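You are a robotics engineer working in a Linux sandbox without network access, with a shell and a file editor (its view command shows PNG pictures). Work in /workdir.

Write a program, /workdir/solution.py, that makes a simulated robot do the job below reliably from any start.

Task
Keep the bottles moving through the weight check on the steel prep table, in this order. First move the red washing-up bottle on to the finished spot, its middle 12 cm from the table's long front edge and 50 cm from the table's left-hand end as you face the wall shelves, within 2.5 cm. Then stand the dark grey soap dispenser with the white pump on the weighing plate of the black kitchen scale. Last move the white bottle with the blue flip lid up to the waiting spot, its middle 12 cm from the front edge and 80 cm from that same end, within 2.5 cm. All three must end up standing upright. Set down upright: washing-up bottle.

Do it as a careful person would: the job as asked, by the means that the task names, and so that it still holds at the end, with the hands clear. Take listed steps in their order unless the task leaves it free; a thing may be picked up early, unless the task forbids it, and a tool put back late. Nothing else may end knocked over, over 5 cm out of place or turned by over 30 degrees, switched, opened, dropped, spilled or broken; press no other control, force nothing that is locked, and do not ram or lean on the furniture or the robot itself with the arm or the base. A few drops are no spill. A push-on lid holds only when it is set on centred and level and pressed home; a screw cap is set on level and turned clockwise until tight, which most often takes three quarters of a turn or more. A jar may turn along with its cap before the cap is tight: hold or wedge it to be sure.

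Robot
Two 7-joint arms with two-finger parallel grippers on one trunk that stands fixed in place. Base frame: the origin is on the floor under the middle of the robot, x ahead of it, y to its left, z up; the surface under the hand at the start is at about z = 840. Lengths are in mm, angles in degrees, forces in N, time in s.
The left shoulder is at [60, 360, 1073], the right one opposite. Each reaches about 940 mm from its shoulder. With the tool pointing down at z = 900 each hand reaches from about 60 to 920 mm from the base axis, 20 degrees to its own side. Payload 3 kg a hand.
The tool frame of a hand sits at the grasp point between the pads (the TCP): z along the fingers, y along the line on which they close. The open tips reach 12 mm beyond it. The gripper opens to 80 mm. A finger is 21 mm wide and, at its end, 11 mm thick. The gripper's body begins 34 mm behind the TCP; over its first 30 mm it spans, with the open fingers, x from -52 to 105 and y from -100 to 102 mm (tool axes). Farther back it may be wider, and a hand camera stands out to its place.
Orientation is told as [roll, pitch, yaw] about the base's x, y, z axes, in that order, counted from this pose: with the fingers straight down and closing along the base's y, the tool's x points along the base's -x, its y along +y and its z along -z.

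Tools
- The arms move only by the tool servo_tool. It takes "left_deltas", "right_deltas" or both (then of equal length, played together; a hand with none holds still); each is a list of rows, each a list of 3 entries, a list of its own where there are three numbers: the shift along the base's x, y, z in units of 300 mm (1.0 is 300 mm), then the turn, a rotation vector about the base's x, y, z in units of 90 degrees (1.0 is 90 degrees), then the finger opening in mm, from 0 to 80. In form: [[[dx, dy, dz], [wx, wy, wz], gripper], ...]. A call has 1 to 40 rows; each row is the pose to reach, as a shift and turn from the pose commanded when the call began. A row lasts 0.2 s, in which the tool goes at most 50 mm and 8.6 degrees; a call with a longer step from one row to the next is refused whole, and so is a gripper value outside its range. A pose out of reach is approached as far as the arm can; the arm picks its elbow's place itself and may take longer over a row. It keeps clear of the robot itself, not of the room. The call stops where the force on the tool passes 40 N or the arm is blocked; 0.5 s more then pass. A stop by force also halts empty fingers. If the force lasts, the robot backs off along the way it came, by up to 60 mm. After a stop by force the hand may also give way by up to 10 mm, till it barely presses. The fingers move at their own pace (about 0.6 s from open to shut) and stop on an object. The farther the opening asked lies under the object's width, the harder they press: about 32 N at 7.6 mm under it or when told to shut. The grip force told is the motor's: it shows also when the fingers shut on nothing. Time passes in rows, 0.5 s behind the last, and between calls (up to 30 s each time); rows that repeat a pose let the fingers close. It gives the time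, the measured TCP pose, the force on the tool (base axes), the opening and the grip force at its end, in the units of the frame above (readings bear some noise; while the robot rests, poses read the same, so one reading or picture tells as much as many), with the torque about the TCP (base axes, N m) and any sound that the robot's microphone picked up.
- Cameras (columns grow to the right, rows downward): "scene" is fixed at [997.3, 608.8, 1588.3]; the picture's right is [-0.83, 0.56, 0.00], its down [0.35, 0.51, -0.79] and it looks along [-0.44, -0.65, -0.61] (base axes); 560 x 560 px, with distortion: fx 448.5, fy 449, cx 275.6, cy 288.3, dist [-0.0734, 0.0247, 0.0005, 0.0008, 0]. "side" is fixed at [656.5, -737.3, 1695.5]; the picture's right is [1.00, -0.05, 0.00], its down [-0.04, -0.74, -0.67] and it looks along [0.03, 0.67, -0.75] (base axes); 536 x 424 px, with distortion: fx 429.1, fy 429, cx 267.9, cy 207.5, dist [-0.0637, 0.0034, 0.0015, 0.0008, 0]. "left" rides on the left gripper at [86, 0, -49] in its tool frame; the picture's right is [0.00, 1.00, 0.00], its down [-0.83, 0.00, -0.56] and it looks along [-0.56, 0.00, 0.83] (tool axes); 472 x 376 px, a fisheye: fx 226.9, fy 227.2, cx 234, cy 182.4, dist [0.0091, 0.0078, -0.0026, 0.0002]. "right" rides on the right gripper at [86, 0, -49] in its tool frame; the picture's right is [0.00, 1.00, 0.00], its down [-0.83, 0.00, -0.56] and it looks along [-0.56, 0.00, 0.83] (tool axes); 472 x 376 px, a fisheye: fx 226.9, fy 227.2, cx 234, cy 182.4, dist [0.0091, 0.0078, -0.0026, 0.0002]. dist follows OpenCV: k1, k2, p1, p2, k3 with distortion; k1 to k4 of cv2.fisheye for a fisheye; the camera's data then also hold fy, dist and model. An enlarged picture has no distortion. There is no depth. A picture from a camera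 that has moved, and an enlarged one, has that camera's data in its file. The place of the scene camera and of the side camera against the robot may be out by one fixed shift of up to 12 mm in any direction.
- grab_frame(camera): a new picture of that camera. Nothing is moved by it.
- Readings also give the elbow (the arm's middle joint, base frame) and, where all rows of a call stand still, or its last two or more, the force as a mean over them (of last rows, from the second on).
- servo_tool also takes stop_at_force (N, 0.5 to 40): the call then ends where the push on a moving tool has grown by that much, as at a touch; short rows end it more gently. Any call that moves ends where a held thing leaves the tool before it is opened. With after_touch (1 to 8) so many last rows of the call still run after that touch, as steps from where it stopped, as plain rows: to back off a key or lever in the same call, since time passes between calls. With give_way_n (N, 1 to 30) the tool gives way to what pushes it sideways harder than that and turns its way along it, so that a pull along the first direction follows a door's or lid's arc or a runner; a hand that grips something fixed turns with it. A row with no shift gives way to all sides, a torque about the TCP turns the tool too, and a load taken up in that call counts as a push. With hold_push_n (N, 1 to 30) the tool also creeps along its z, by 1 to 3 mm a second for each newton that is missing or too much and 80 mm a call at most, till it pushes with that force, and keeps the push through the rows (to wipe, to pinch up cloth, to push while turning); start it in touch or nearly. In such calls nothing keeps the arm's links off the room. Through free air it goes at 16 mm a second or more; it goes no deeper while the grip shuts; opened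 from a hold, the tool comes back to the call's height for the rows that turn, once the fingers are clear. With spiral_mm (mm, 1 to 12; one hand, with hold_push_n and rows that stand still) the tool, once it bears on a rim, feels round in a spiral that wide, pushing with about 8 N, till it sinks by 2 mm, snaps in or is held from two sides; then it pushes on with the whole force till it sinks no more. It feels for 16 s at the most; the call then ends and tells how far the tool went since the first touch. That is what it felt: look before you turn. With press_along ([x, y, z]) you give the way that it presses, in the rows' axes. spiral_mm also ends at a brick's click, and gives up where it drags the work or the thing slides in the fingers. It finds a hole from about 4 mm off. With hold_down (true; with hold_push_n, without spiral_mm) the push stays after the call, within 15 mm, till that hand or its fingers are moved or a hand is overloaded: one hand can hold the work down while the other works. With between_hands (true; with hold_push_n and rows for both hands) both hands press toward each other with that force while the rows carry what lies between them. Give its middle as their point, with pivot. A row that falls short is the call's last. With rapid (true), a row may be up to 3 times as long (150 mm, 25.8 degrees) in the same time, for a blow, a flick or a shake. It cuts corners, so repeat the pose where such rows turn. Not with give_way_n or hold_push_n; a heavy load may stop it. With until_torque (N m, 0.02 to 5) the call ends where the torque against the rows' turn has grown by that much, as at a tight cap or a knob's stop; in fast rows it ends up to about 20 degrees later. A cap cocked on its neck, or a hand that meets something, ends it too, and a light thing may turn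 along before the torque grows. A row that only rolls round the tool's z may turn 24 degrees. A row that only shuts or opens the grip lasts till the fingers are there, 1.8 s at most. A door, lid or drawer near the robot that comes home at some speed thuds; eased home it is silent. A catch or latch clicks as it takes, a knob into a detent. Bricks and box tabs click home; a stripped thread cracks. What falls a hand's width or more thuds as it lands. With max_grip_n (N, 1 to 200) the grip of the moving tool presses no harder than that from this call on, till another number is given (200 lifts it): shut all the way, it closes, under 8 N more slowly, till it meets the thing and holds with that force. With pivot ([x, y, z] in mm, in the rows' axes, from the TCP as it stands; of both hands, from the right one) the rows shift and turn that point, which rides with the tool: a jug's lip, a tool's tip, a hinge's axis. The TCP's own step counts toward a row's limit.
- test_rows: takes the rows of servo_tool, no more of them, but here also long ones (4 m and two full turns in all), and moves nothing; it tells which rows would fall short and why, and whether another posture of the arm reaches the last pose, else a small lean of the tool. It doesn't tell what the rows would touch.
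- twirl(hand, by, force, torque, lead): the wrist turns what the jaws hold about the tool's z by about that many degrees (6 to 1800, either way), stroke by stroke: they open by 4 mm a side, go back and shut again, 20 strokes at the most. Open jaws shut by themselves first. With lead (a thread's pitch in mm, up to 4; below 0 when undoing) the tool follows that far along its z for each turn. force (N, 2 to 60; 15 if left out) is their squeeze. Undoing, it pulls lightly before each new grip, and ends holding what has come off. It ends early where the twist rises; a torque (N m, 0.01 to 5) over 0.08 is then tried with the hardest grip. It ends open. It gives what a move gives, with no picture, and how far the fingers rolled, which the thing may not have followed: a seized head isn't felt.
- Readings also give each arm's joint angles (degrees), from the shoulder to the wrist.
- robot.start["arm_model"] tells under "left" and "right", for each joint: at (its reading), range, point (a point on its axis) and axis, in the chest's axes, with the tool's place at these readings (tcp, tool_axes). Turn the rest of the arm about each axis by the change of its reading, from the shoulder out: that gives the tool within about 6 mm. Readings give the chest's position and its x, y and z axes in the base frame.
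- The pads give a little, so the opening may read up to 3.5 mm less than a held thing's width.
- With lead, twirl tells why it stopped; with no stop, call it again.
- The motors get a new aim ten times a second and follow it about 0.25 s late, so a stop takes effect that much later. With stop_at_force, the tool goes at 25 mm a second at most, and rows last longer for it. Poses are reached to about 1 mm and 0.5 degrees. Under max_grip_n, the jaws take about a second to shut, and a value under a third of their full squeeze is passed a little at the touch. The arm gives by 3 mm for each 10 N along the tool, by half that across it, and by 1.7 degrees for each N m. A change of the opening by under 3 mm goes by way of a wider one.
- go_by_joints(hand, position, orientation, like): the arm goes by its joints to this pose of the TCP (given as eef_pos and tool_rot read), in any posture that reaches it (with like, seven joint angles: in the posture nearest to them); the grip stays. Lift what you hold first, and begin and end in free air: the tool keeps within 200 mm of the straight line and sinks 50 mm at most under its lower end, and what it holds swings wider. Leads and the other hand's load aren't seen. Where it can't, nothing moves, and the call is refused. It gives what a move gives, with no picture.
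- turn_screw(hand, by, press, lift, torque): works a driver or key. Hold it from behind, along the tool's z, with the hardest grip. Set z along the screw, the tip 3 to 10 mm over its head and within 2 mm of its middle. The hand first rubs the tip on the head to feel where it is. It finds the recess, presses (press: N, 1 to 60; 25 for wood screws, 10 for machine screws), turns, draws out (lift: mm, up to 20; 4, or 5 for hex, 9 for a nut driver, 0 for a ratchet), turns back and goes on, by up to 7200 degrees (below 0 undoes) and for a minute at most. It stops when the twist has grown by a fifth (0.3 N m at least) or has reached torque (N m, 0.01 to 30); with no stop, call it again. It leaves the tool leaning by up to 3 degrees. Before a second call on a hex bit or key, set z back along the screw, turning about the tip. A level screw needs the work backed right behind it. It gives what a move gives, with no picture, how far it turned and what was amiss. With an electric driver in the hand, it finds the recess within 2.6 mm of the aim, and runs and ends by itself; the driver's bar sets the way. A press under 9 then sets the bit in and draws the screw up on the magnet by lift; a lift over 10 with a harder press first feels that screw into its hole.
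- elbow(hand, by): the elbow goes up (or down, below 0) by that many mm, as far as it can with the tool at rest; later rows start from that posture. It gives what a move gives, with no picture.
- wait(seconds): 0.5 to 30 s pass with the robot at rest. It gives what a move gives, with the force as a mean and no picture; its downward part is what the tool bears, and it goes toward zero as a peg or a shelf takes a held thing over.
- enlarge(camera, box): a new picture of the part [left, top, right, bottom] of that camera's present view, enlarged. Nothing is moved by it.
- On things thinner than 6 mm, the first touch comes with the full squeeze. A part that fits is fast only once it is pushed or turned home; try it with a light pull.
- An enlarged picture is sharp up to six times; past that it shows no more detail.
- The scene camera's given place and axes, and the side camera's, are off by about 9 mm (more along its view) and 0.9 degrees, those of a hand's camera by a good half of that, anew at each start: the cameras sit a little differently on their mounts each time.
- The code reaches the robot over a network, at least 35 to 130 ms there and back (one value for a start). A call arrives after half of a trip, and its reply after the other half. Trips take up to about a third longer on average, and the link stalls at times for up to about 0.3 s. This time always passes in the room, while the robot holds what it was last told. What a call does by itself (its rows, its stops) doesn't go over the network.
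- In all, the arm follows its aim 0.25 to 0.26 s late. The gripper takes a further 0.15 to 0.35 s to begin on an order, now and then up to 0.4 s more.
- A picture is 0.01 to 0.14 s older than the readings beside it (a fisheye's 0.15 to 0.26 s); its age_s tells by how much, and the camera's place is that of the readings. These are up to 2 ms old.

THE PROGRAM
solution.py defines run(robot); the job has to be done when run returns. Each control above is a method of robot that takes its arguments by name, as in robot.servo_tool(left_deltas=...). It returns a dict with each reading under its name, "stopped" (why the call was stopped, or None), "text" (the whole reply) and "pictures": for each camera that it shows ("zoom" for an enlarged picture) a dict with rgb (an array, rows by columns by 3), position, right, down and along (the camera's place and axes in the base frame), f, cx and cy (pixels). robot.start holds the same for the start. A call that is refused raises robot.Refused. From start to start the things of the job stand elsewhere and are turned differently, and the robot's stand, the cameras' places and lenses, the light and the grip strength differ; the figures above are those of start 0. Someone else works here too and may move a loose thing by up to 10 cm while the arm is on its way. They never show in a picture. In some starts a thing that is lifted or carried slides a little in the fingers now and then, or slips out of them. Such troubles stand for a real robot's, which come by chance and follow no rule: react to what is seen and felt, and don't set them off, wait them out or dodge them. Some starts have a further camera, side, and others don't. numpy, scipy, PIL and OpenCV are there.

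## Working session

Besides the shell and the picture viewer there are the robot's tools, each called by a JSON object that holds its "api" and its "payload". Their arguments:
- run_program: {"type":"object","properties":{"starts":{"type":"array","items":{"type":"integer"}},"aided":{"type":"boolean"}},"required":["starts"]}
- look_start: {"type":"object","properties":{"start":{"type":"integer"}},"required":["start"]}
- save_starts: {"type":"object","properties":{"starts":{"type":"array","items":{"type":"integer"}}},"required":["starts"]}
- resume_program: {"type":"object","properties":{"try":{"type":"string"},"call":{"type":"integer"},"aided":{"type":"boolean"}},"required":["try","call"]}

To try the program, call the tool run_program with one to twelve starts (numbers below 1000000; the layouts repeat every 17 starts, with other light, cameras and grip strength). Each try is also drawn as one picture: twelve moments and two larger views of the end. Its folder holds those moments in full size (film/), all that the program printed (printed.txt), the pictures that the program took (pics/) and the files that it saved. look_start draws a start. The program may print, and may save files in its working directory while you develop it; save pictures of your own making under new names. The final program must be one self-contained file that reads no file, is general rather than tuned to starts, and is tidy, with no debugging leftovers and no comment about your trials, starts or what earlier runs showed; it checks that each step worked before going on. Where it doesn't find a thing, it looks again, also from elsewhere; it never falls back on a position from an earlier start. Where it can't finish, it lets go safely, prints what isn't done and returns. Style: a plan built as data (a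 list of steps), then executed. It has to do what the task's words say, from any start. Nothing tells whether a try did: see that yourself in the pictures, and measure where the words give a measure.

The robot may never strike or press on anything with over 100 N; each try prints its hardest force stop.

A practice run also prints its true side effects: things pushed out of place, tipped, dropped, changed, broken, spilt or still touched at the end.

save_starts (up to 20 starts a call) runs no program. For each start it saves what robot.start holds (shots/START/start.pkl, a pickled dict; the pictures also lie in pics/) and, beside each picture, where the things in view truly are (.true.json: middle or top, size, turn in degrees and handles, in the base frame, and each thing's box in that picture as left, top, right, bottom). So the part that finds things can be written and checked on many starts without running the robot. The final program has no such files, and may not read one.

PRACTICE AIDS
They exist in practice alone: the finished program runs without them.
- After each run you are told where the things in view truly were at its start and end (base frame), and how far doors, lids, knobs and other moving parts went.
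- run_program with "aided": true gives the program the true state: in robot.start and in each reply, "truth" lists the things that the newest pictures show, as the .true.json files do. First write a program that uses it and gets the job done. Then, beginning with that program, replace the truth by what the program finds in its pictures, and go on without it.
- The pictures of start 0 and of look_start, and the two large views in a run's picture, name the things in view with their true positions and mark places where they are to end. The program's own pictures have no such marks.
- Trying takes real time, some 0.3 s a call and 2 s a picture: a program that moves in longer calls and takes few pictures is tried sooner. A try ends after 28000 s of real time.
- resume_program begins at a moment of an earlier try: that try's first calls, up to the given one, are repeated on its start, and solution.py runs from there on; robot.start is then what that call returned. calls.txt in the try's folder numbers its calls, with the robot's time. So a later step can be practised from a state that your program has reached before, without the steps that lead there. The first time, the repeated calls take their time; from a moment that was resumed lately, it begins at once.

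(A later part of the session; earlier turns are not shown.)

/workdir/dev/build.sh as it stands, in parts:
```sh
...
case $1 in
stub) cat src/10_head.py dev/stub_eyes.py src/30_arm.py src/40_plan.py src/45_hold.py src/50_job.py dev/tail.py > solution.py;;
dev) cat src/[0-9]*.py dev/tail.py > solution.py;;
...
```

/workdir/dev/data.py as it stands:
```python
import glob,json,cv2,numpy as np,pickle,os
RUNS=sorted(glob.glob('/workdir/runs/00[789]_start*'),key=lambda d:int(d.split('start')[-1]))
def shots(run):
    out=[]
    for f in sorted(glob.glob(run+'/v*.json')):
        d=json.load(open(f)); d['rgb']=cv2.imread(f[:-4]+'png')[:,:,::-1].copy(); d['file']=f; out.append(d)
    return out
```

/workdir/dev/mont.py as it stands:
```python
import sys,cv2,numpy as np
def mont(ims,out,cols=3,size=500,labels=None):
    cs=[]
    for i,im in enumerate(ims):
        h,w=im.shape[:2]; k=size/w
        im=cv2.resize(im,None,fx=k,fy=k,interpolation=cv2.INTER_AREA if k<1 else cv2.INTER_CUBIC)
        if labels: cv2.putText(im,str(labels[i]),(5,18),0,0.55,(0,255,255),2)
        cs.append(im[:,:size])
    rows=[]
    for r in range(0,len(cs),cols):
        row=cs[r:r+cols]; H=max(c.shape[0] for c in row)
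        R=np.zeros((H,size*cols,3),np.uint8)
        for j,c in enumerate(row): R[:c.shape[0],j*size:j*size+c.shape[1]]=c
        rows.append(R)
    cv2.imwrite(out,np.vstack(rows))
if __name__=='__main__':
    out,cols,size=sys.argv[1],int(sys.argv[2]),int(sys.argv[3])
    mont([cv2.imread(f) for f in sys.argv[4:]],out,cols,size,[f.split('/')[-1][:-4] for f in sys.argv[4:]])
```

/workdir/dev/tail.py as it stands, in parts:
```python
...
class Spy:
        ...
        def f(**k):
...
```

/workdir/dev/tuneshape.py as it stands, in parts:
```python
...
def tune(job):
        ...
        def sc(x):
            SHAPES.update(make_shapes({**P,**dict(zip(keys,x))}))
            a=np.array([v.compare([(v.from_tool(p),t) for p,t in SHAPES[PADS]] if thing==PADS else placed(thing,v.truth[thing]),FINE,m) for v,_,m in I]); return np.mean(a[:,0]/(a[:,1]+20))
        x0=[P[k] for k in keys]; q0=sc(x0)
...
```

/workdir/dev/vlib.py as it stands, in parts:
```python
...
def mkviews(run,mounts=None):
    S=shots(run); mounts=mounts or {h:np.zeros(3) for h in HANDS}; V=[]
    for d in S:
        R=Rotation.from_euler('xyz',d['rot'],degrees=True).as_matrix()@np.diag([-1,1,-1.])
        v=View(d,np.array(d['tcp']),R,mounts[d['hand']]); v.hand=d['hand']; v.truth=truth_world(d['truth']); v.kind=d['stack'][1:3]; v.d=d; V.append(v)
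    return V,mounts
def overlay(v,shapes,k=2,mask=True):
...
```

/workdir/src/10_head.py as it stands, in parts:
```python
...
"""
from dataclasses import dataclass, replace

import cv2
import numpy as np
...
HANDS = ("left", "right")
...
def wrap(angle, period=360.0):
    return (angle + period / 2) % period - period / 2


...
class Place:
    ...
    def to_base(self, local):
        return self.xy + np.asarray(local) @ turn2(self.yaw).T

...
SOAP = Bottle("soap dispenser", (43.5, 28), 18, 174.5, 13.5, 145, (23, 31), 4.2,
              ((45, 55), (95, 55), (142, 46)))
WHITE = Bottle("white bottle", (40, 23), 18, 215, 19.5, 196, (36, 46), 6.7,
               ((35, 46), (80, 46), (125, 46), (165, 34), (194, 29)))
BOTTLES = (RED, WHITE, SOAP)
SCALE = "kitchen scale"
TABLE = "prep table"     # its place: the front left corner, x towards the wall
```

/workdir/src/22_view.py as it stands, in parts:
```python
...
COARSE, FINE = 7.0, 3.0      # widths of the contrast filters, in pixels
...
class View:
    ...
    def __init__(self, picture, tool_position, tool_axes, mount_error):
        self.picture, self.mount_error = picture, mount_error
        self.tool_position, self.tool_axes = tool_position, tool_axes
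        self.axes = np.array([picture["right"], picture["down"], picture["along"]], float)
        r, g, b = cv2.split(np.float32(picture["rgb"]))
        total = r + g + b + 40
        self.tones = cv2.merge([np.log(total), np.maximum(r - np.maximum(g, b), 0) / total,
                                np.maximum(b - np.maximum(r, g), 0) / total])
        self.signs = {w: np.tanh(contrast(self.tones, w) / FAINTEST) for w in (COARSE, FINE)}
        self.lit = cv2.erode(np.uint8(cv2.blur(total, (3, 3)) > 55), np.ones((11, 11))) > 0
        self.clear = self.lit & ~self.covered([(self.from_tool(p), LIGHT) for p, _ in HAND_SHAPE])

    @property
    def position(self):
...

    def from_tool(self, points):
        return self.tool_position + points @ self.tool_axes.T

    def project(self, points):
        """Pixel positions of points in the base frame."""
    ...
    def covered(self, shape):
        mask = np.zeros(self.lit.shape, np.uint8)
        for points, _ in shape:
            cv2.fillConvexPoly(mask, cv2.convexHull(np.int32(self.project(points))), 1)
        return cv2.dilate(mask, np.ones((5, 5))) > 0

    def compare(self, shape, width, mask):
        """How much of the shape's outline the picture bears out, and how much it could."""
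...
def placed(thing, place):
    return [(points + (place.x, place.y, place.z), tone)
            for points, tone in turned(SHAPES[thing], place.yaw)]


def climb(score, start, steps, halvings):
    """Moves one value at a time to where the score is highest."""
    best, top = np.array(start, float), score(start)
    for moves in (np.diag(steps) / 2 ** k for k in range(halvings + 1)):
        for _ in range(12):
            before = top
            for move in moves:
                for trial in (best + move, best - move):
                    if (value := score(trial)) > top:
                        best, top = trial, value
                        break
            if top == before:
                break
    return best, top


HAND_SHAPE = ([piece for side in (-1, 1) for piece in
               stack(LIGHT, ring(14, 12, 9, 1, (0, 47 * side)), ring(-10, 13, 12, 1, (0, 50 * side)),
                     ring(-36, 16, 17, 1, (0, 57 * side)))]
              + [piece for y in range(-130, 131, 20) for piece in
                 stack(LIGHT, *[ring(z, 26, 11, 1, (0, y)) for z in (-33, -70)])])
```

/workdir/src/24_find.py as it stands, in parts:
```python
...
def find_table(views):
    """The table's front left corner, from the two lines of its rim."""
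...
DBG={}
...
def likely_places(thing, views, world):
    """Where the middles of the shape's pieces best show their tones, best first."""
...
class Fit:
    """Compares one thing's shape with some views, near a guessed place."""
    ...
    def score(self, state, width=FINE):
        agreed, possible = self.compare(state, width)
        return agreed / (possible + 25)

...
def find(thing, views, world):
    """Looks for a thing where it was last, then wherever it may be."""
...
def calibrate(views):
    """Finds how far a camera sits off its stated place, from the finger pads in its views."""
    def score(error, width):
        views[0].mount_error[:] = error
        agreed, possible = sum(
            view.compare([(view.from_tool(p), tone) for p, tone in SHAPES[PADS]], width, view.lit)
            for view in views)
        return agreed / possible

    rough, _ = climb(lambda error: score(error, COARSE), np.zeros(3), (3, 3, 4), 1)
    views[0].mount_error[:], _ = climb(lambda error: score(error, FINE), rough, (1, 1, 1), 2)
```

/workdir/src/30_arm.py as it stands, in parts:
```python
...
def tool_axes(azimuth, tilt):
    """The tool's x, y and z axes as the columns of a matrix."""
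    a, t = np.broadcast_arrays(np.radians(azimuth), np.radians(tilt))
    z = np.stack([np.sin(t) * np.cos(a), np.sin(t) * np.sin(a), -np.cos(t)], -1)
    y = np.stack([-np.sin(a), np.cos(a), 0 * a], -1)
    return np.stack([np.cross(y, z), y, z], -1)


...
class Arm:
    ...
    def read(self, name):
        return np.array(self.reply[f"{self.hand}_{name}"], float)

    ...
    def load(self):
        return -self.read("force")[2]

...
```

```bash
cd /workdir; python3 - <<'E'
p='src/22_view.py'; s=open(p).read()
s=s.replace("""        self.clear = self.lit & ~self.covered([(self.from_tool(p), LIGHT) for p, _ in HAND_SHAPE])

""","""
    @cached_property
    def clear(self):
        \"\"\"Where the picture shows the room rather than the hand.\"\"\"
        return self.lit & ~self.covered(self.on_tool(HAND_SHAPE))

""")
s=s.replace("""    def from_tool(self, points):
        return self.tool_position + points @ self.tool_axes.T
""","""    def on_tool(self, shape):
        return [(self.tool_position + points @ self.tool_axes.T, tone) for points, tone in shape]
""")
open(p,'w').write(s)
p='src/24_find.py'; s=open(p).read()
s=s.replace("""        agreed, possible = sum(
            view.compare([(view.from_tool(p), tone) for p, tone in SHAPES[PADS]], width, view.lit)
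            for view in views)
""","""        agreed, possible = sum(view.compare(view.on_tool(SHAPES[PADS]), width, view.lit)
                               for view in views)
""")
open(p,'w').write(s)
p='src/10_head.py'; s=open(p).read()
s=s.replace("from dataclasses import dataclass, replace\n","from dataclasses import dataclass, replace\nfrom functools import cached_property\n"); open(p,'w').write(s)
p='dev/tuneshape.py'; s=open(p).read()
s=s.replace("[(v.from_tool(p),t) for p,t in SHAPES[PADS]]","v.on_tool(SHAPES[PADS])"); open(p,'w').write(s)
E
cat > dev/evalsurvey.py <<'E'
exec(open('/workdir/dev/vlib.py').read())
import multiprocessing as mp,time
OLD=json.load(open('/workdir/dev/mounts.json'))
def err(t,p,q):
    if p is None: return '   NONE       '
    return '%4.0f%4.0f%5.0f'%(*(p.xy-q.xy),wrap(p.yaw-q.yaw,360 if t in (SOAP,SCALE) else 180))
def one(r):
    V,M=mkviews(r); t0=time.time(); L=[]
    for h in HANDS:
        calibrate([v for v in V if v.hand==h][:2])
        e=np.array(OLD.get(r,{}).get(h,np.zeros(6))); L.append(str(np.round(M[h]-e[:3],1)))
    vs=V[:4]; T=V[3].truth; w={}
    w[TABLE]=find_table(vs); s='%2s '%r.split('start')[-1]+'T %4.1f %4.1f'%tuple(w[TABLE].to_base((120,-650))-T[TABLE].to_base((120,-650)))+' %.2f '%w[TABLE].yaw+str(np.round(DBG['table'],2))
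    for t in (SCALE,*BOTTLES):
        DBG['q']=0; p=find(t,vs,w); s+=' |'+err(t,p,T[t])+' q%.2f'%DBG['q']+(' f%.3f'%DBG['flip'] if t is SOAP else '')
        if p: w[t]=p
    print(s,'%.0fs'%(time.time()-t0),' '.join(L),flush=True)
if __name__=='__main__':
    with mp.Pool(2) as p: p.map(one,RUNS,1)
E
export OMP_NUM_THREADS=1 OPENBLAS_NUM_THREADS=1; python3 dev/evalsurvey.py
```

```text
 1 T  1.6 -4.2 0.25 [0.65 0.59 0.55 0.36 0.45] |   6   2    0 q0.67 |   1   2   -4 q0.51 |   2   1   -4 q0.61 |   3   2   -0 q0.63 f0.053 9s [ 0.6  0.  -0.5] [-0.8 -0.6  0.8]
 0 T -1.0  0.0 0.00 [0.63 0.64 0.73 0.56 0.4 ] |   1  -2    0 q0.67 |  -2   1    3 q0.55 |   0   0  -82 q0.37 |   0   0    0 q0.69 f0.037 12s [0.2 1.1 0.5] [0.3 0.2 0. ]
 2 T -4.6 -0.9 -0.25 [0.62 0.62 0.41 0.31 0.44] |  -8   5    0 q0.62 |  -2   2    4 q0.39 |  -8   4   -0 q0.47 |  -6   5   -2 q0.58 f0.028 11s [-0.2  1.   0.8] [ 4.  -2.4 -7.5]
 3 T  1.0 -2.0 0.00 [0.77 0.64 0.65 0.58 0.41] |   4   0    2 q0.50 |   1   0    3 q0.60 |   2  -2    0 q0.62 |   2   1    0 q0.68 f0.072 12s [0.  0.5 0. ] [-0.5  2.7 -4.8]
 4 T  0.0  0.0 0.00 [0.71 0.6  0.55 0.36 0.45] |  -2   0    0 q0.65 |  -1   0    6 q0.52 |  -1   0   64 q0.39 |   NONE        q0.00 f0.015 17s [-1.8 -1.   0. ] [-0.2  0.5 -1. ]
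 5 T -1.0 -6.0 0.00 [0.57 0.57 0.63 0.44 0.4 ] |   0  -3    0 q0.64 |   1  -2    4 q0.45 |   4   2   70 q0.40 |   NONE        q0.00 f0.007 16s [ 0.8  0.6 -0.2] [4.6 3.6 8. ]
 6 T  1.3 -6.5 0.50 [0.56 0.53 0.62 0.38 0.39] |   5  -3    0 q0.61 |  -1  -3   -4 q0.44 |   1  -0   53 q0.40 |   2  -1    0 q0.76 f0.075 11s [ 0.3  1.1 -0.5] [ 0.6 -1.1  0. ]
 7 T  1.4 -4.8 -0.25 [0.76 0.59 0.7  0.42 0.43] |   2  -1    0 q0.66 |   0  -0   -2 q0.60 |   0   1    0 q0.47 |  -0   0    1 q0.68 f0.050 9s [0.3 0.2 0. ] [0. 0. 0.]
 8 T -0.8  0.3 -0.25 [0.76 0.63 0.68 0.58 0.43] |  -3   0    0 q0.66 |  -2   2   -5 q0.62 |  -3   1   74 q0.43 |  -3   2    0 q0.74 f0.063 8s [0.8 0.8 2. ] [-1.3  0.6  0.8]
 9 T -4.4 -5.3 0.25 [0.56 0.57 0.41 0.33 0.42] |  -4  -2    0 q0.49 |   NONE        q0.00 |  -2   1   72 q0.39 |  -3   0    0 q0.53 f0.027 10s [-2.7 -2.4 -8. ] [ 1.   0.  -0.5]
10 T -3.0 -4.0 0.00 [0.68 0.56 0.52 0.34 0.42] |  -4  -4    0 q0.63 |  -4  -2   -8 q0.51 |  -1  -4    0 q0.55 |  -4  -4    0 q0.63 f0.033 7s [ 0.3  1.1 -0.5] [ 0.3  0.3 -0.5]
12 T -0.8 -3.0 -0.25 [0.67 0.59 0.37 0.44 0.46] |  -0  -3    0 q0.68 |   0  -1   -2 q0.63 |  -1  -1   -8 q0.46 |   NONE        q0.00 f0.001 14s [ 0.3  1.6 -0.5] [0.6 0.3 0. ]
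11 T -1.6  4.7 0.25 [0.71 0.5  0.6  0.55 0.47] |   NONE        q0.00 |  -2   1   -0 q0.56 |  -1  -4   69 q0.37 |   NONE        q0.00 f0.039 19s [-1.6  1.1 -1. ] [-0.2 -0.5  1.8]
14 T -4.0  0.0 0.00 [0.68 0.62 0.43 0.33 0.42] |  -5   0    0 q0.67 |  -4   0    2 q0.55 |  -3  -1   -0 q0.52 |  -4  -2    2 q0.60 f0.041 8s [0.5 1.4 0.5] [-1.3  0.1 -0.2]
13 T  4.6 -4.7 0.75 [0.57 0.55 0.55 0.48 0.46] |   5   4    0 q0.67 |   NONE        q0.00 |   NONE        q0.00 |   NONE        q0.00 f0.011 16s [ 0.6  0.3 -0.8] [4. 5. 8.]
15 T  0.0 -2.0 0.00 [0.63 0.61 0.65 0.57 0.48] |  -2   0    0 q0.62 |  -2  -1    2 q0.44 |  -2   0    0 q0.70 |  -1  -2   -1 q0.61 f0.029 11s [-1.   0.2  0. ] [ 0.   0.1 -1. ]
16 T -1.4  0.7 0.25 [0.77 0.63 0.54 0.4  0.4 ] |  -0  -1    0 q0.54 |  -2  -1    2 q0.60 |  -1  -1   -1 q0.60 |  -2  -1   -2 q0.71 f0.057 11s [ 1.   0.8 -1. ] [-0.2  0.  -1. ]
```

```bash
cd /workdir; python3 - <<'E'
p='src/22_view.py'; s=open(p).read()
s=s.replace('''def climb(score, start, steps, halvings):
    """Moves one value at a time to where the score is highest."""
    best, top = np.array(start, float), score(start)
    for moves in (np.diag(steps) / 2 ** k for k in range(halvings + 1)):''','''def climb(score, start, steps, halvings):
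    """Takes ever shorter steps to where the score is highest."""
    best, top = np.array(start, float), score(start)
    steps = np.diag(steps) if np.ndim(steps) == 1 else steps
    for moves in (steps / 2 ** k for k in range(halvings + 1)):''')
open(p,'w').write(s)
p='src/24_find.py'; s=open(p).read()
i=s.index("    rough, _ = climb(lambda error")
s=s[:i]+'''    steps = np.array([[1, 0, 0], [0, 1, 0], [0, 0.6, 1.4]])      # across and towards the pads
    tries = np.mgrid[-8:9:4, -8:9:4, -5:6:5].reshape(3, -1).T @ steps
    rough = max(tries, key=lambda error: score(error, COARSE))
    rough, _ = climb(lambda error: score(error, COARSE), rough, 2 * steps, 0)
    views[0].mount_error[:], _ = climb(lambda error: score(error, FINE), rough, steps, 2)
'''
open(p,'w').write(s)
E
cat > dev/dbg1.py <<'E'
exec(open('/workdir/dev/vlib.py').read())
import multiprocessing as mp,time
OLD=json.load(open('/workdir/dev/mounts.json'))
def one(r):
    V,M=mkviews(r); L=[]
    for h in HANDS:
        calibrate([v for v in V if v.hand==h][:2])
        e=np.array(OLD[r][h]); L.append(str(np.round(M[h]-e[:3],1)))
    vs=V[:4]; T=V[3].truth; w={TABLE:T[TABLE]}; s='%2s '%r.split('start')[-1]
    for t in (SCALE,*BOTTLES):
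        d=[np.linalg.norm(p.xy-T[t].xy) for p in likely_places(t,vs,w)]; f=Fit(t,T[t],vs,w); st=[*T[t].xy,T[t].yaw]
        s+=' | #%d %3.0f c%.2f f%.2f'%(np.argmin(d),min(d),f.score(st,COARSE),climb(f.score,st,(2,2,3),1)[1]); w[t]=T[t]
    print(s,' '.join(L),flush=True); return r,{h:M[h].tolist() for h in HANDS}
with mp.Pool(2) as p: json.dump(dict(p.map(one,RUNS,1)),open('/workdir/dev/calib.json','w'))
E
export OMP_NUM_THREADS=1 OPENBLAS_NUM_THREADS=1; python3 dev/dbg1.py
```

```text
 0  | #0   0 c0.66 f0.56 | #0   8 c0.62 f0.56 | #0  18 c0.38 f0.38 | #0  17 c0.77 f0.69 [0.2 1.2 0.6] [ 0.3  0.  -0. ]
 1  | #0  20 c0.71 f0.59 | #0  12 c0.58 f0.52 | #0  18 c0.63 f0.61 | #1  24 c0.65 f0.63 [ 0.6  0.2 -0.4] [-0.8 -0.6  0.8]
 2  | #1  20 c0.60 f0.56 | #0   4 c0.62 f0.58 | #0  16 c0.57 f0.57 | #0  26 c0.74 f0.73 [-0.2  1.2  0.8] [-0.3  1.1 -0.2]
 3  | #3  20 c0.58 f0.53 | #0   6 c0.65 f0.64 | #0  15 c0.71 f0.72 | #0  27 c0.76 f0.73 [-0.2  0.6  0.1] [-0.5 -0.8  0.5]
 4  | #1   0 c0.71 f0.65 | #0  12 c0.59 f0.51 | #0  18 c0.36 f0.32 | #0  37 c0.71 f0.69 [-1.8 -0.9  0.1] [-0.2  0.4 -0.9]
 5  | #1  32 c0.62 f0.67 | #0   8 c0.58 f0.61 | #0  16 c0.37 f0.37 | #0  38 c0.64 f0.74 [ 1.1  0.6 -0.5] [ 0.6 -0.4  0.9]
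 6  | #0  20 c0.71 f0.62 | #0  16 c0.55 f0.45 | #0  12 c0.40 f0.36 | #0  37 c0.78 f0.76 [ 0.3  1.2 -0.4] [ 0.6 -1.2  0.1]
 7  | #2  20 c0.74 f0.66 | #0   6 c0.62 f0.59 | #0  18 c0.46 f0.47 | #0  28 c0.69 f0.69 [ 0.3  0.  -0.2] [ 0.  -0.1  0.1]
 8  | #1  22 c0.68 f0.62 | #0   8 c0.62 f0.62 | #0  17 c0.40 f0.39 | #0  26 c0.72 f0.74 [0.8 0.9 2.2] [-1.3  0.6  0.7]
 9  | #0  20 c0.64 f0.58 | #0  12 c0.51 f0.51 | #1  15 c0.35 f0.33 | #0  25 c0.68 f0.69 [ 1.3  1.4 -0.1] [ 1.   0.  -0.5]
10  | #3  41 c0.65 f0.63 | #0  15 c0.52 f0.55 | #0  13 c0.59 f0.55 | #0  20 c0.57 f0.63 [ 0.3  1.  -0.7] [ 0.3  0.3 -0.5]
11  | #5 166 c0.65 f0.50 | #0  10 c0.55 f0.56 | #0  19 c0.39 f0.33 | #0  36 c0.73 f0.63 [-1.6  0.9 -1.3] [-0.2 -0.3  1.8]
12  | #1   0 c0.72 f0.68 | #0  11 c0.63 f0.63 | #0  18 c0.50 f0.46 | #0  42 c0.76 f0.76 [ 0.3  1.6 -0.5] [ 0.6  0.  -0.2]
13  | #2   0 c0.73 f0.68 | #0  13 c0.43 f0.50 | #0  14 c0.36 f0.30 | #1  21 c0.56 f0.62 [ 0.6  0.3 -0.8] [-0.5  0.5 -0.5]
15  | #5  20 c0.63 f0.62 | #0  11 c0.54 f0.45 | #0  18 c0.65 f0.70 | #0  35 c0.68 f0.61 [-1.   0.3  0.1] [ 0.   0.2 -0.6]
14  | #1  22 c0.68 f0.67 | #0  18 c0.56 f0.55 | #0  17 c0.53 f0.52 | #0  24 c0.60 f0.60 [0.5 1.5 0.6] [-1.3  0.1  0. ]
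16  | #2   0 c0.61 f0.54 | #0   8 c0.65 f0.59 | #0  12 c0.60 f0.59 | #1  28 c0.72 f0.71 [ 1.   0.8 -0.8] [-0.2 -0.1 -0.9]
```

```bash
cd /workdir; cat >> dev/vlib.py <<'E'
def calviews(r):
    C=json.load(open('/workdir/dev/calib.json'))[r]
    return mkviews(r,{h:np.array(C[h]) for h in HANDS})[0]
def crop(v,t,p,k=3,draw=True,sz=None):
    sh=placed(t,p); o=v.project(np.vstack([a for a,_ in sh])); c=(o.min(0)+o.max(0))/2; h=sz or max((o.max(0)-o.min(0)).max()/2+8,30)
    im=overlay(v,[sh] if draw else [],k,False); im=cv2.copyMakeBorder(im,600,600,600,600,0)
    x,y=(c*k+600).astype(int); h=int(h*k); return im[y-h:y+h,x-h:x+h]
E
python3 - <<'E'
exec(open('/workdir/dev/vlib.py').read())
ims=[];lab=[]
for s in (0,4,9,13,11,12,3,15):
    V=calviews(RUNS[s]); g=[v for v in V if v.kind[0]=='glance' and np.linalg.norm(v.truth[WHITE].xy-v.tool_position[:2])<10]
    for v in (V[2],V[3],g[0],g[1]):
        a=v.compare(placed(WHITE,v.truth[WHITE]),FINE,v.clear); ims.append(crop(v,WHITE,v.truth[WHITE],draw=s%2==0)); lab.append('%d %.2f'%(s,a[0]/(a[1]+1)))
mont(ims,'viz/m1.jpg',8,235,lab)
E
```

```text
(no output)
```

View /workdir/viz/m1.jpg

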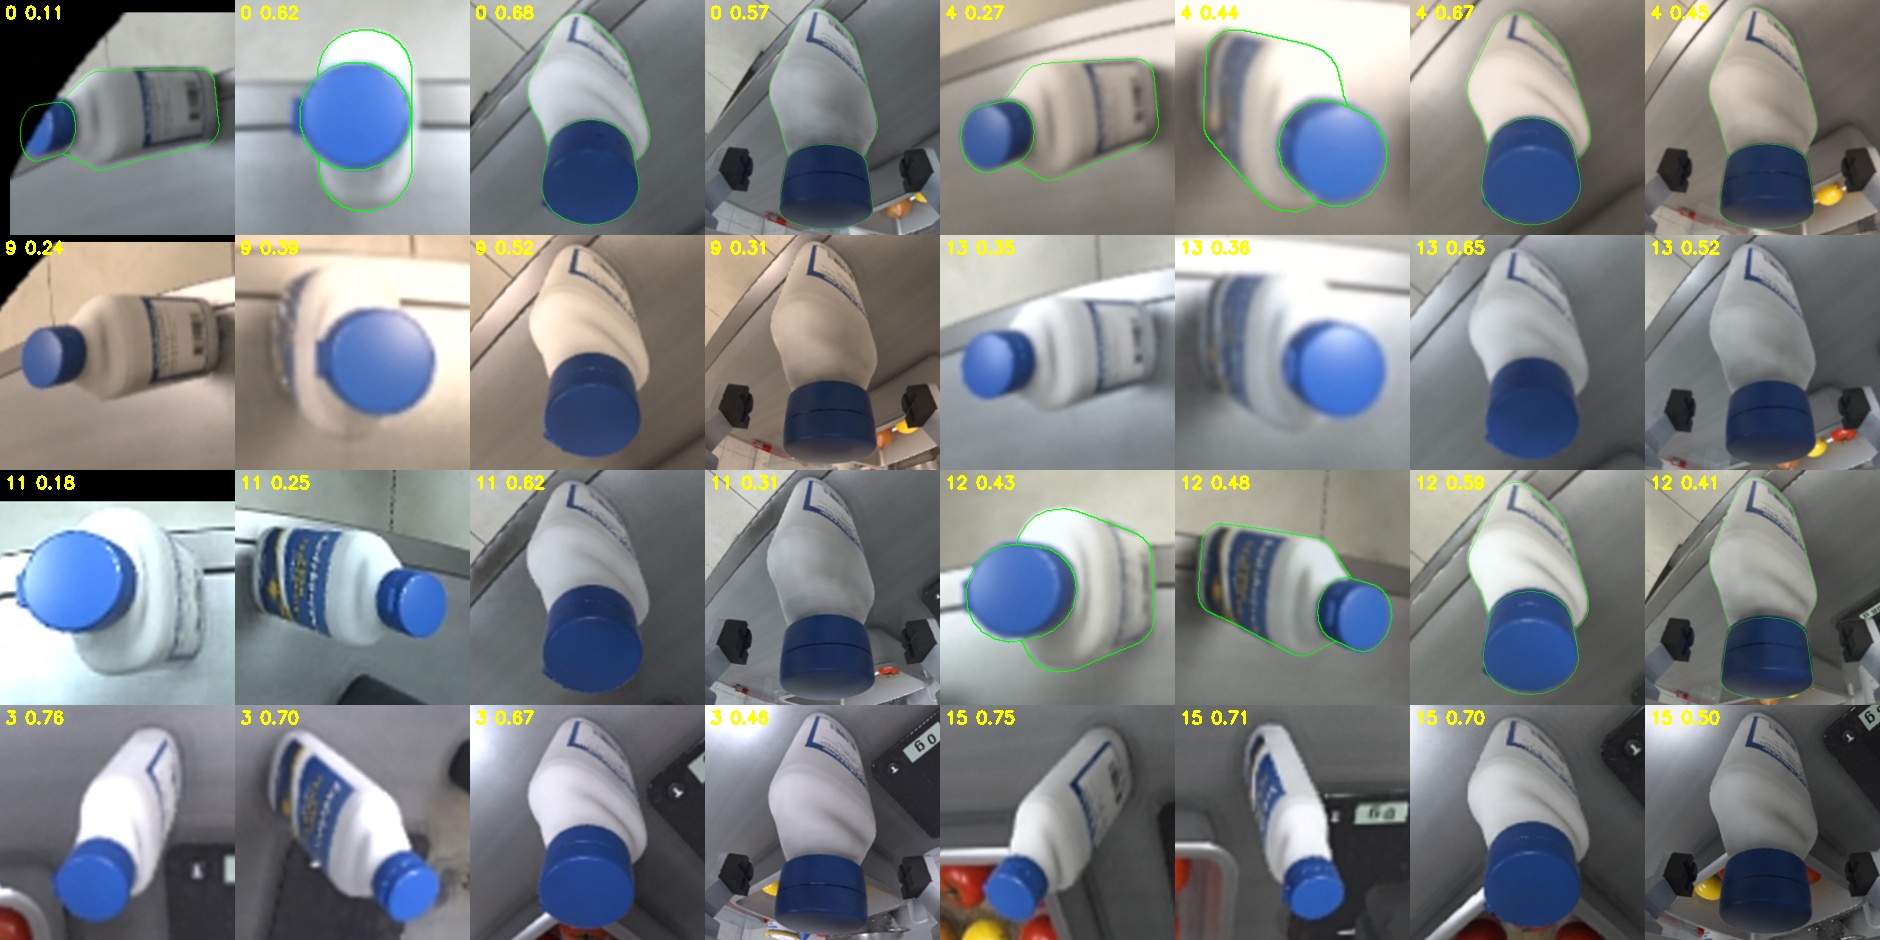

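```bash
cd /workdir; ls; ls src dev runs; cat src/10_head.py src/20_shapes.py; cat dev/P.json
```

```text
__pycache__
dev
pics
runs
shots
solution.py
src
start0
viz
dev:
P.json
build.sh
calib.json
data.py
dbg1.py
ev.py
evalsurvey.py
geo.py
lib0.py
mont.py
mounts.json
plantest.py
rim.py
slip.py
stub_eyes.py
summ.py
tail.py
truemount.py
tuneshape.py
vlib.py

runs:
002_start0
003_start0
003_start11
003_start3
003_start6
003_start7
003_start9
004_start0
004_start3
004_start6
005_start0
005_start11
006_start0
006_start1
007_start0
007_start1
008_start11
008_start3
008_start4
008_start5
008_start6
008_start7
009_start10
009_start12
009_start13
009_start14
009_start15
009_start16
009_start2
009_start8
009_start9

src:
10_head.py
20_shapes.py
22_view.py
24_find.py
30_arm.py
40_plan.py
45_hold.py
50_job.py
"""Moves three bottles through the weight check on the steel prep table.

The hand cameras find the table, the scale and the bottles by fitting shape
models. A bottle is gripped by its cap or collar and carried slowly, just
above the surface, on a planned route, while its weight is watched. Lengths
are in mm, angles in degrees, forces in N; places are in the base frame.
"""
from dataclasses import dataclass, replace
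from functools import cached_property

import cv2
import numpy as np
from scipy import ndimage, sparse
from scipy.sparse.csgraph import dijkstra
from scipy.spatial.transform import Rotation

HANDS = ("left", "right")
SIDE = {"left": 1.0, "right": -1.0}
UP = np.array([0.0, 0.0, 1.0])

TABLE_Z = 840.0
FRONT_STRIP = 270.0      # depth of the working strip; equipment stands behind it
SCALE_HALF = (110.0, 85.0)
SCALE_HEIGHT = 18.0
PLATE_MIDDLE = (18.0, 0.0)      # in the scale's frame, x away from its display
TARE_BUTTON = (-86.0, -55.0)
NOZZLE_TURN = -118.0     # the pump's nozzle against the dispenser's long axis


class Trouble(Exception):
    """A step cannot be finished."""


def wrap(angle, period=360.0):
    return (angle + period / 2) % period - period / 2


def turn2(angle):
    c, s = np.cos(np.radians(angle)), np.sin(np.radians(angle))
    return np.array([[c, -s], [s, c]])


def unit(v):
    return v / np.maximum(np.linalg.norm(v, axis=-1, keepdims=True), 1e-9)


@dataclass(frozen=True, eq=False)
class Place:
    """Where a thing stands: the middle of its foot and its turn."""
    x: float
    y: float
    yaw: float = 0.0
    z: float = TABLE_Z

    @property
    def xy(self):
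        return np.array([self.x, self.y])

    def to_base(self, local):
        return self.xy + np.asarray(local) @ turn2(self.yaw).T

    def to_local(self, xy):
        return (np.asarray(xy) - self.xy) @ turn2(self.yaw)

    def outside(self, xy, half, rounding=0.0):
        """Signed distance from a rounded rectangle that lies at this place."""
        q = np.abs(self.to_local(xy)) - half + rounding
        return (np.linalg.norm(np.maximum(q, 0), axis=-1)
                + np.minimum(q.max(axis=-1), 0) - rounding)


@dataclass(frozen=True, eq=False)
class Bottle:
    name: str
    half: tuple          # half length and half thickness of the body
    rounding: float
    height: float
    top_radius: float
    grip_height: float
    grip_width: tuple    # finger openings that mean a good hold
    weight: float
    spheres: tuple       # (height, radius) of balls that enclose it

    @property
    def radius(self):
        return np.hypot(*(np.array(self.half) - self.rounding)) + self.rounding


RED = Bottle("red washing-up bottle", (39, 25), 25, 225, 10, 200, (26, 34), 5.2,
             ((35, 42), (80, 42), (125, 42), (168, 30), (206, 21)))
SOAP = Bottle("soap dispenser", (43.5, 28), 18, 174.5, 13.5, 145, (23, 31), 4.2,
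              ((45, 55), (95, 55), (142, 46)))
WHITE = Bottle("white bottle", (40, 23), 18, 215, 19.5, 196, (36, 46), 6.7,
               ((35, 46), (80, 46), (125, 46), (165, 34), (194, 29)))
BOTTLES = (RED, WHITE, SOAP)
SCALE = "kitchen scale"
TABLE = "prep table"     # its place: the front left corner, x towards the wall


# ---------------------------------------------------------------- shapes
# A shape is a list of convex pieces, from the bottom up. Each piece has a
# tone: how it differs from its surroundings in lightness, redness and blueness.

LIGHT, DARK, REDDISH, BLUISH = (1, 0, 0), (-1, 0, 0), (0, 1.5, 0), (0, 0, 2)


def ring(z, half_x, half_y=None, rounding=None, middle=(0, 0)):
    """The outline of a circle or a rounded rectangle at a height."""
    half = np.array([half_x, half_y or half_x])
    rounding = half.min() if rounding is None else rounding
    angle = np.radians(np.arange(9, 360, 18))
    round_ = np.column_stack([np.cos(angle), np.sin(angle)])
    xy = middle + np.sign(round_) * (half - rounding) + rounding * round_
    return np.column_stack([xy, np.full(len(xy), z)])


def stack(tone, *rings):
    return [(np.vstack(pair), tone) for pair in zip(rings, rings[1:])]


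def turned(shape, angle):
    return [(np.column_stack([points[:, :2] @ turn2(angle).T, points[:, 2]]), tone)
            for points, tone in shape]


def make_shapes(p):
    return {
    RED: (stack(REDDISH, ring(0, p['r0x'], p['r0y'],p['r0y']*p['rr']), ring(30, p['r1x'], p['r1y'],p['r1y']*p['rr']), ring(65, p['r2x'], p['r2y'],p['r2y']*p['rr']), ring(95, p['r3x'], p['r3y'],p['r3y']*p['rr']),
                ring(125, p['r4x'], p['r4y'],p['r4y']*p['rr']), ring(160, p['r5x'], p['r5y']), ring(p['rz6'], p['r6']))
          + stack(LIGHT, ring(p['rz6'], p['r7']), ring(p['rz7'], p['r7'])) + stack(LIGHT, ring(211, p['r8']), ring(p['rz8'], p['r8']))),
    WHITE: (stack(LIGHT, *[ring(z, p['w0x'], p['w0y'], p['wr']) for z in (0, 50, 100, p['wz1'])], ring(168, p['w2x'], p['w2y']), ring(p['wz3'], p['w3']))
            + stack(BLUISH, ring(p['wz3'], p['w4']), ring(p['wz4'], p['w4']))),
    SOAP: (stack(DARK, *[ring(z, p['s0x']+d, p['s0y']+d, p['sr']) for z,d in ((0,p['sd0']), (40,p['sd1']), (80,p['sd1']), (p['sz1'],0))])
           + stack(LIGHT, ring(p['sz1'], p['s1x'], p['s1y'], p['sr1']), ring(p['sz2'], p['s1x'], p['s1y'], p['sr1']))
           + stack(LIGHT, ring(126, p['s2']), ring(p['sz3'], p['s2'])) + stack(LIGHT, ring(144, p['s3']), ring(157, p['s3']))
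           + stack(LIGHT, ring(p['sz4'], p['s5']), ring(p['sz6'], p['s4']), ring(p['sz5'], p['s6']))
           + turned(stack(LIGHT, *[ring(z, p['nl']/2, p['nw'], middle=(p['nl']/2, 0)) for z in (p['nz0'], p['nz1'])]), p['na'])),
    SCALE: ([piece for x in (-55, 55) for y in (-42, 42) for piece in
             stack(DARK, *[ring(z, p['cx']-55, p['cy']-42, 8, (x, y)) for z in (p['cz0'], 18)])]
            + stack(DARK, *[ring(z, p['cx']-10, 20, 0) for z in (p['cz0'], 18)])
            + stack(DARK, *[ring(z, 20, p['cy']-5, 0) for z in (p['cz0'], 18)])
            + stack(LIGHT, *[ring(18, p['dx'], p['dy'], 1, (p['dm'], p['dn']))] * 2)),
    PADS: [piece for side in (-1, 1) for piece in
           stack(DARK, ring(p['pz0'], p['px'], p['py'], 1, (p['pu'], side * p['pm'])), ring(p['pz1'], p['px1'], p['py1'], 1, (p['pu1'], side * p['pm1'])))],
    }
PADS = "finger pads"
P0=dict(r0x=37,r0y=24,r1x=38,r1y=24,r2x=34,r2y=22,r3x=37,r3y=24,r4x=38,r4y=25,r5x=27,r5y=19,r6=13,rz6=193,r7=15,rz7=211,r8=9.5,rz8=225,rr=1,
 w0x=40,w0y=23,wr=18,wz1=145,w2x=30,w2y=20,wz3=188,w3=16.5,w4=19.5,wz4=215,
 s0x=42,s0y=27,sr=14,sd0=0,sd1=1,sz1=119,s1x=42,s1y=27,sr1=14,sz2=126,s2=14,sz3=144,s3=5,sz4=157,s4=13,s5=8,s6=12,sz6=169,sz5=174,nl=45,nw=4.5,nz0=157,nz1=167,na=-118,
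 cx=110,cy=85,cz0=2,dx=13,dy=31,dm=-88,dn=0,px=10.5,py=5.5,pm=45.5,pz0=-10,pz1=12,pu=0,pu1=0,px1=10,py1=4,pm1=45)
import json
P0.update(json.load(open('/workdir/dev/P.json')))
SHAPES=make_shapes(P0)
{"r0x": 38.0, "r0y": 20.0, "r1x": 40.5, "r1y": 16.5, "r2x": 35.0, "r2y": 12.5, "r3x": 37.0, "r3y": 23.0, "r4x": 37.0, "r4y": 24.0, "r5x": 23.0, "r5y": 18.0, "r6": 12.5, "rz6": 194.0, "r7": 15.0, "rz7": 210.0, "r8": 8.5, "rz8": 223.5, "rr": 1.0, "w0x": 40.0, "w0y": 20.0, "wr": 19.0, "wz1": 148.5, "w2x": 29.0, "w2y": 16.5, "wz3": 191.0, "w3": 16.5, "w4": 19.5, "wz4": 214.0, "s0x": 41.5, "s0y": 26.0, "sr": 17.5, "sd0": 0.0, "sd1": 0.0, "sz1": 117.5, "s1x": 42.0, "s1y": 26.5, "sr1": 19.5, "sz2": 122.5, "s2": 15.0, "sz3": 141.5, "s3": 8.0, "sz4": 153.5, "s4": 14.0, "s5": 10.0, "s6": 11.5, "sz6": 169.5, "sz5": 173.0, "nl": 37.5, "nw": 4.0, "nz0": 167.0, "nz1": 169.5, "na": -117.0, "cx": 106.5, "cy": 83.5, "cz0": 4.5, "dx": 13.0, "dy": 31.0, "dm": -86.0, "dn": 0.0, "px": 10.0, "py": 4.5, "pm": 45.0, "pz0": -4.5, "pz1": 11.5, "pu": 0.0, "pu1": -1.0, "px1": 7.5, "py1": 5.0, "pm1": 45.5}
```

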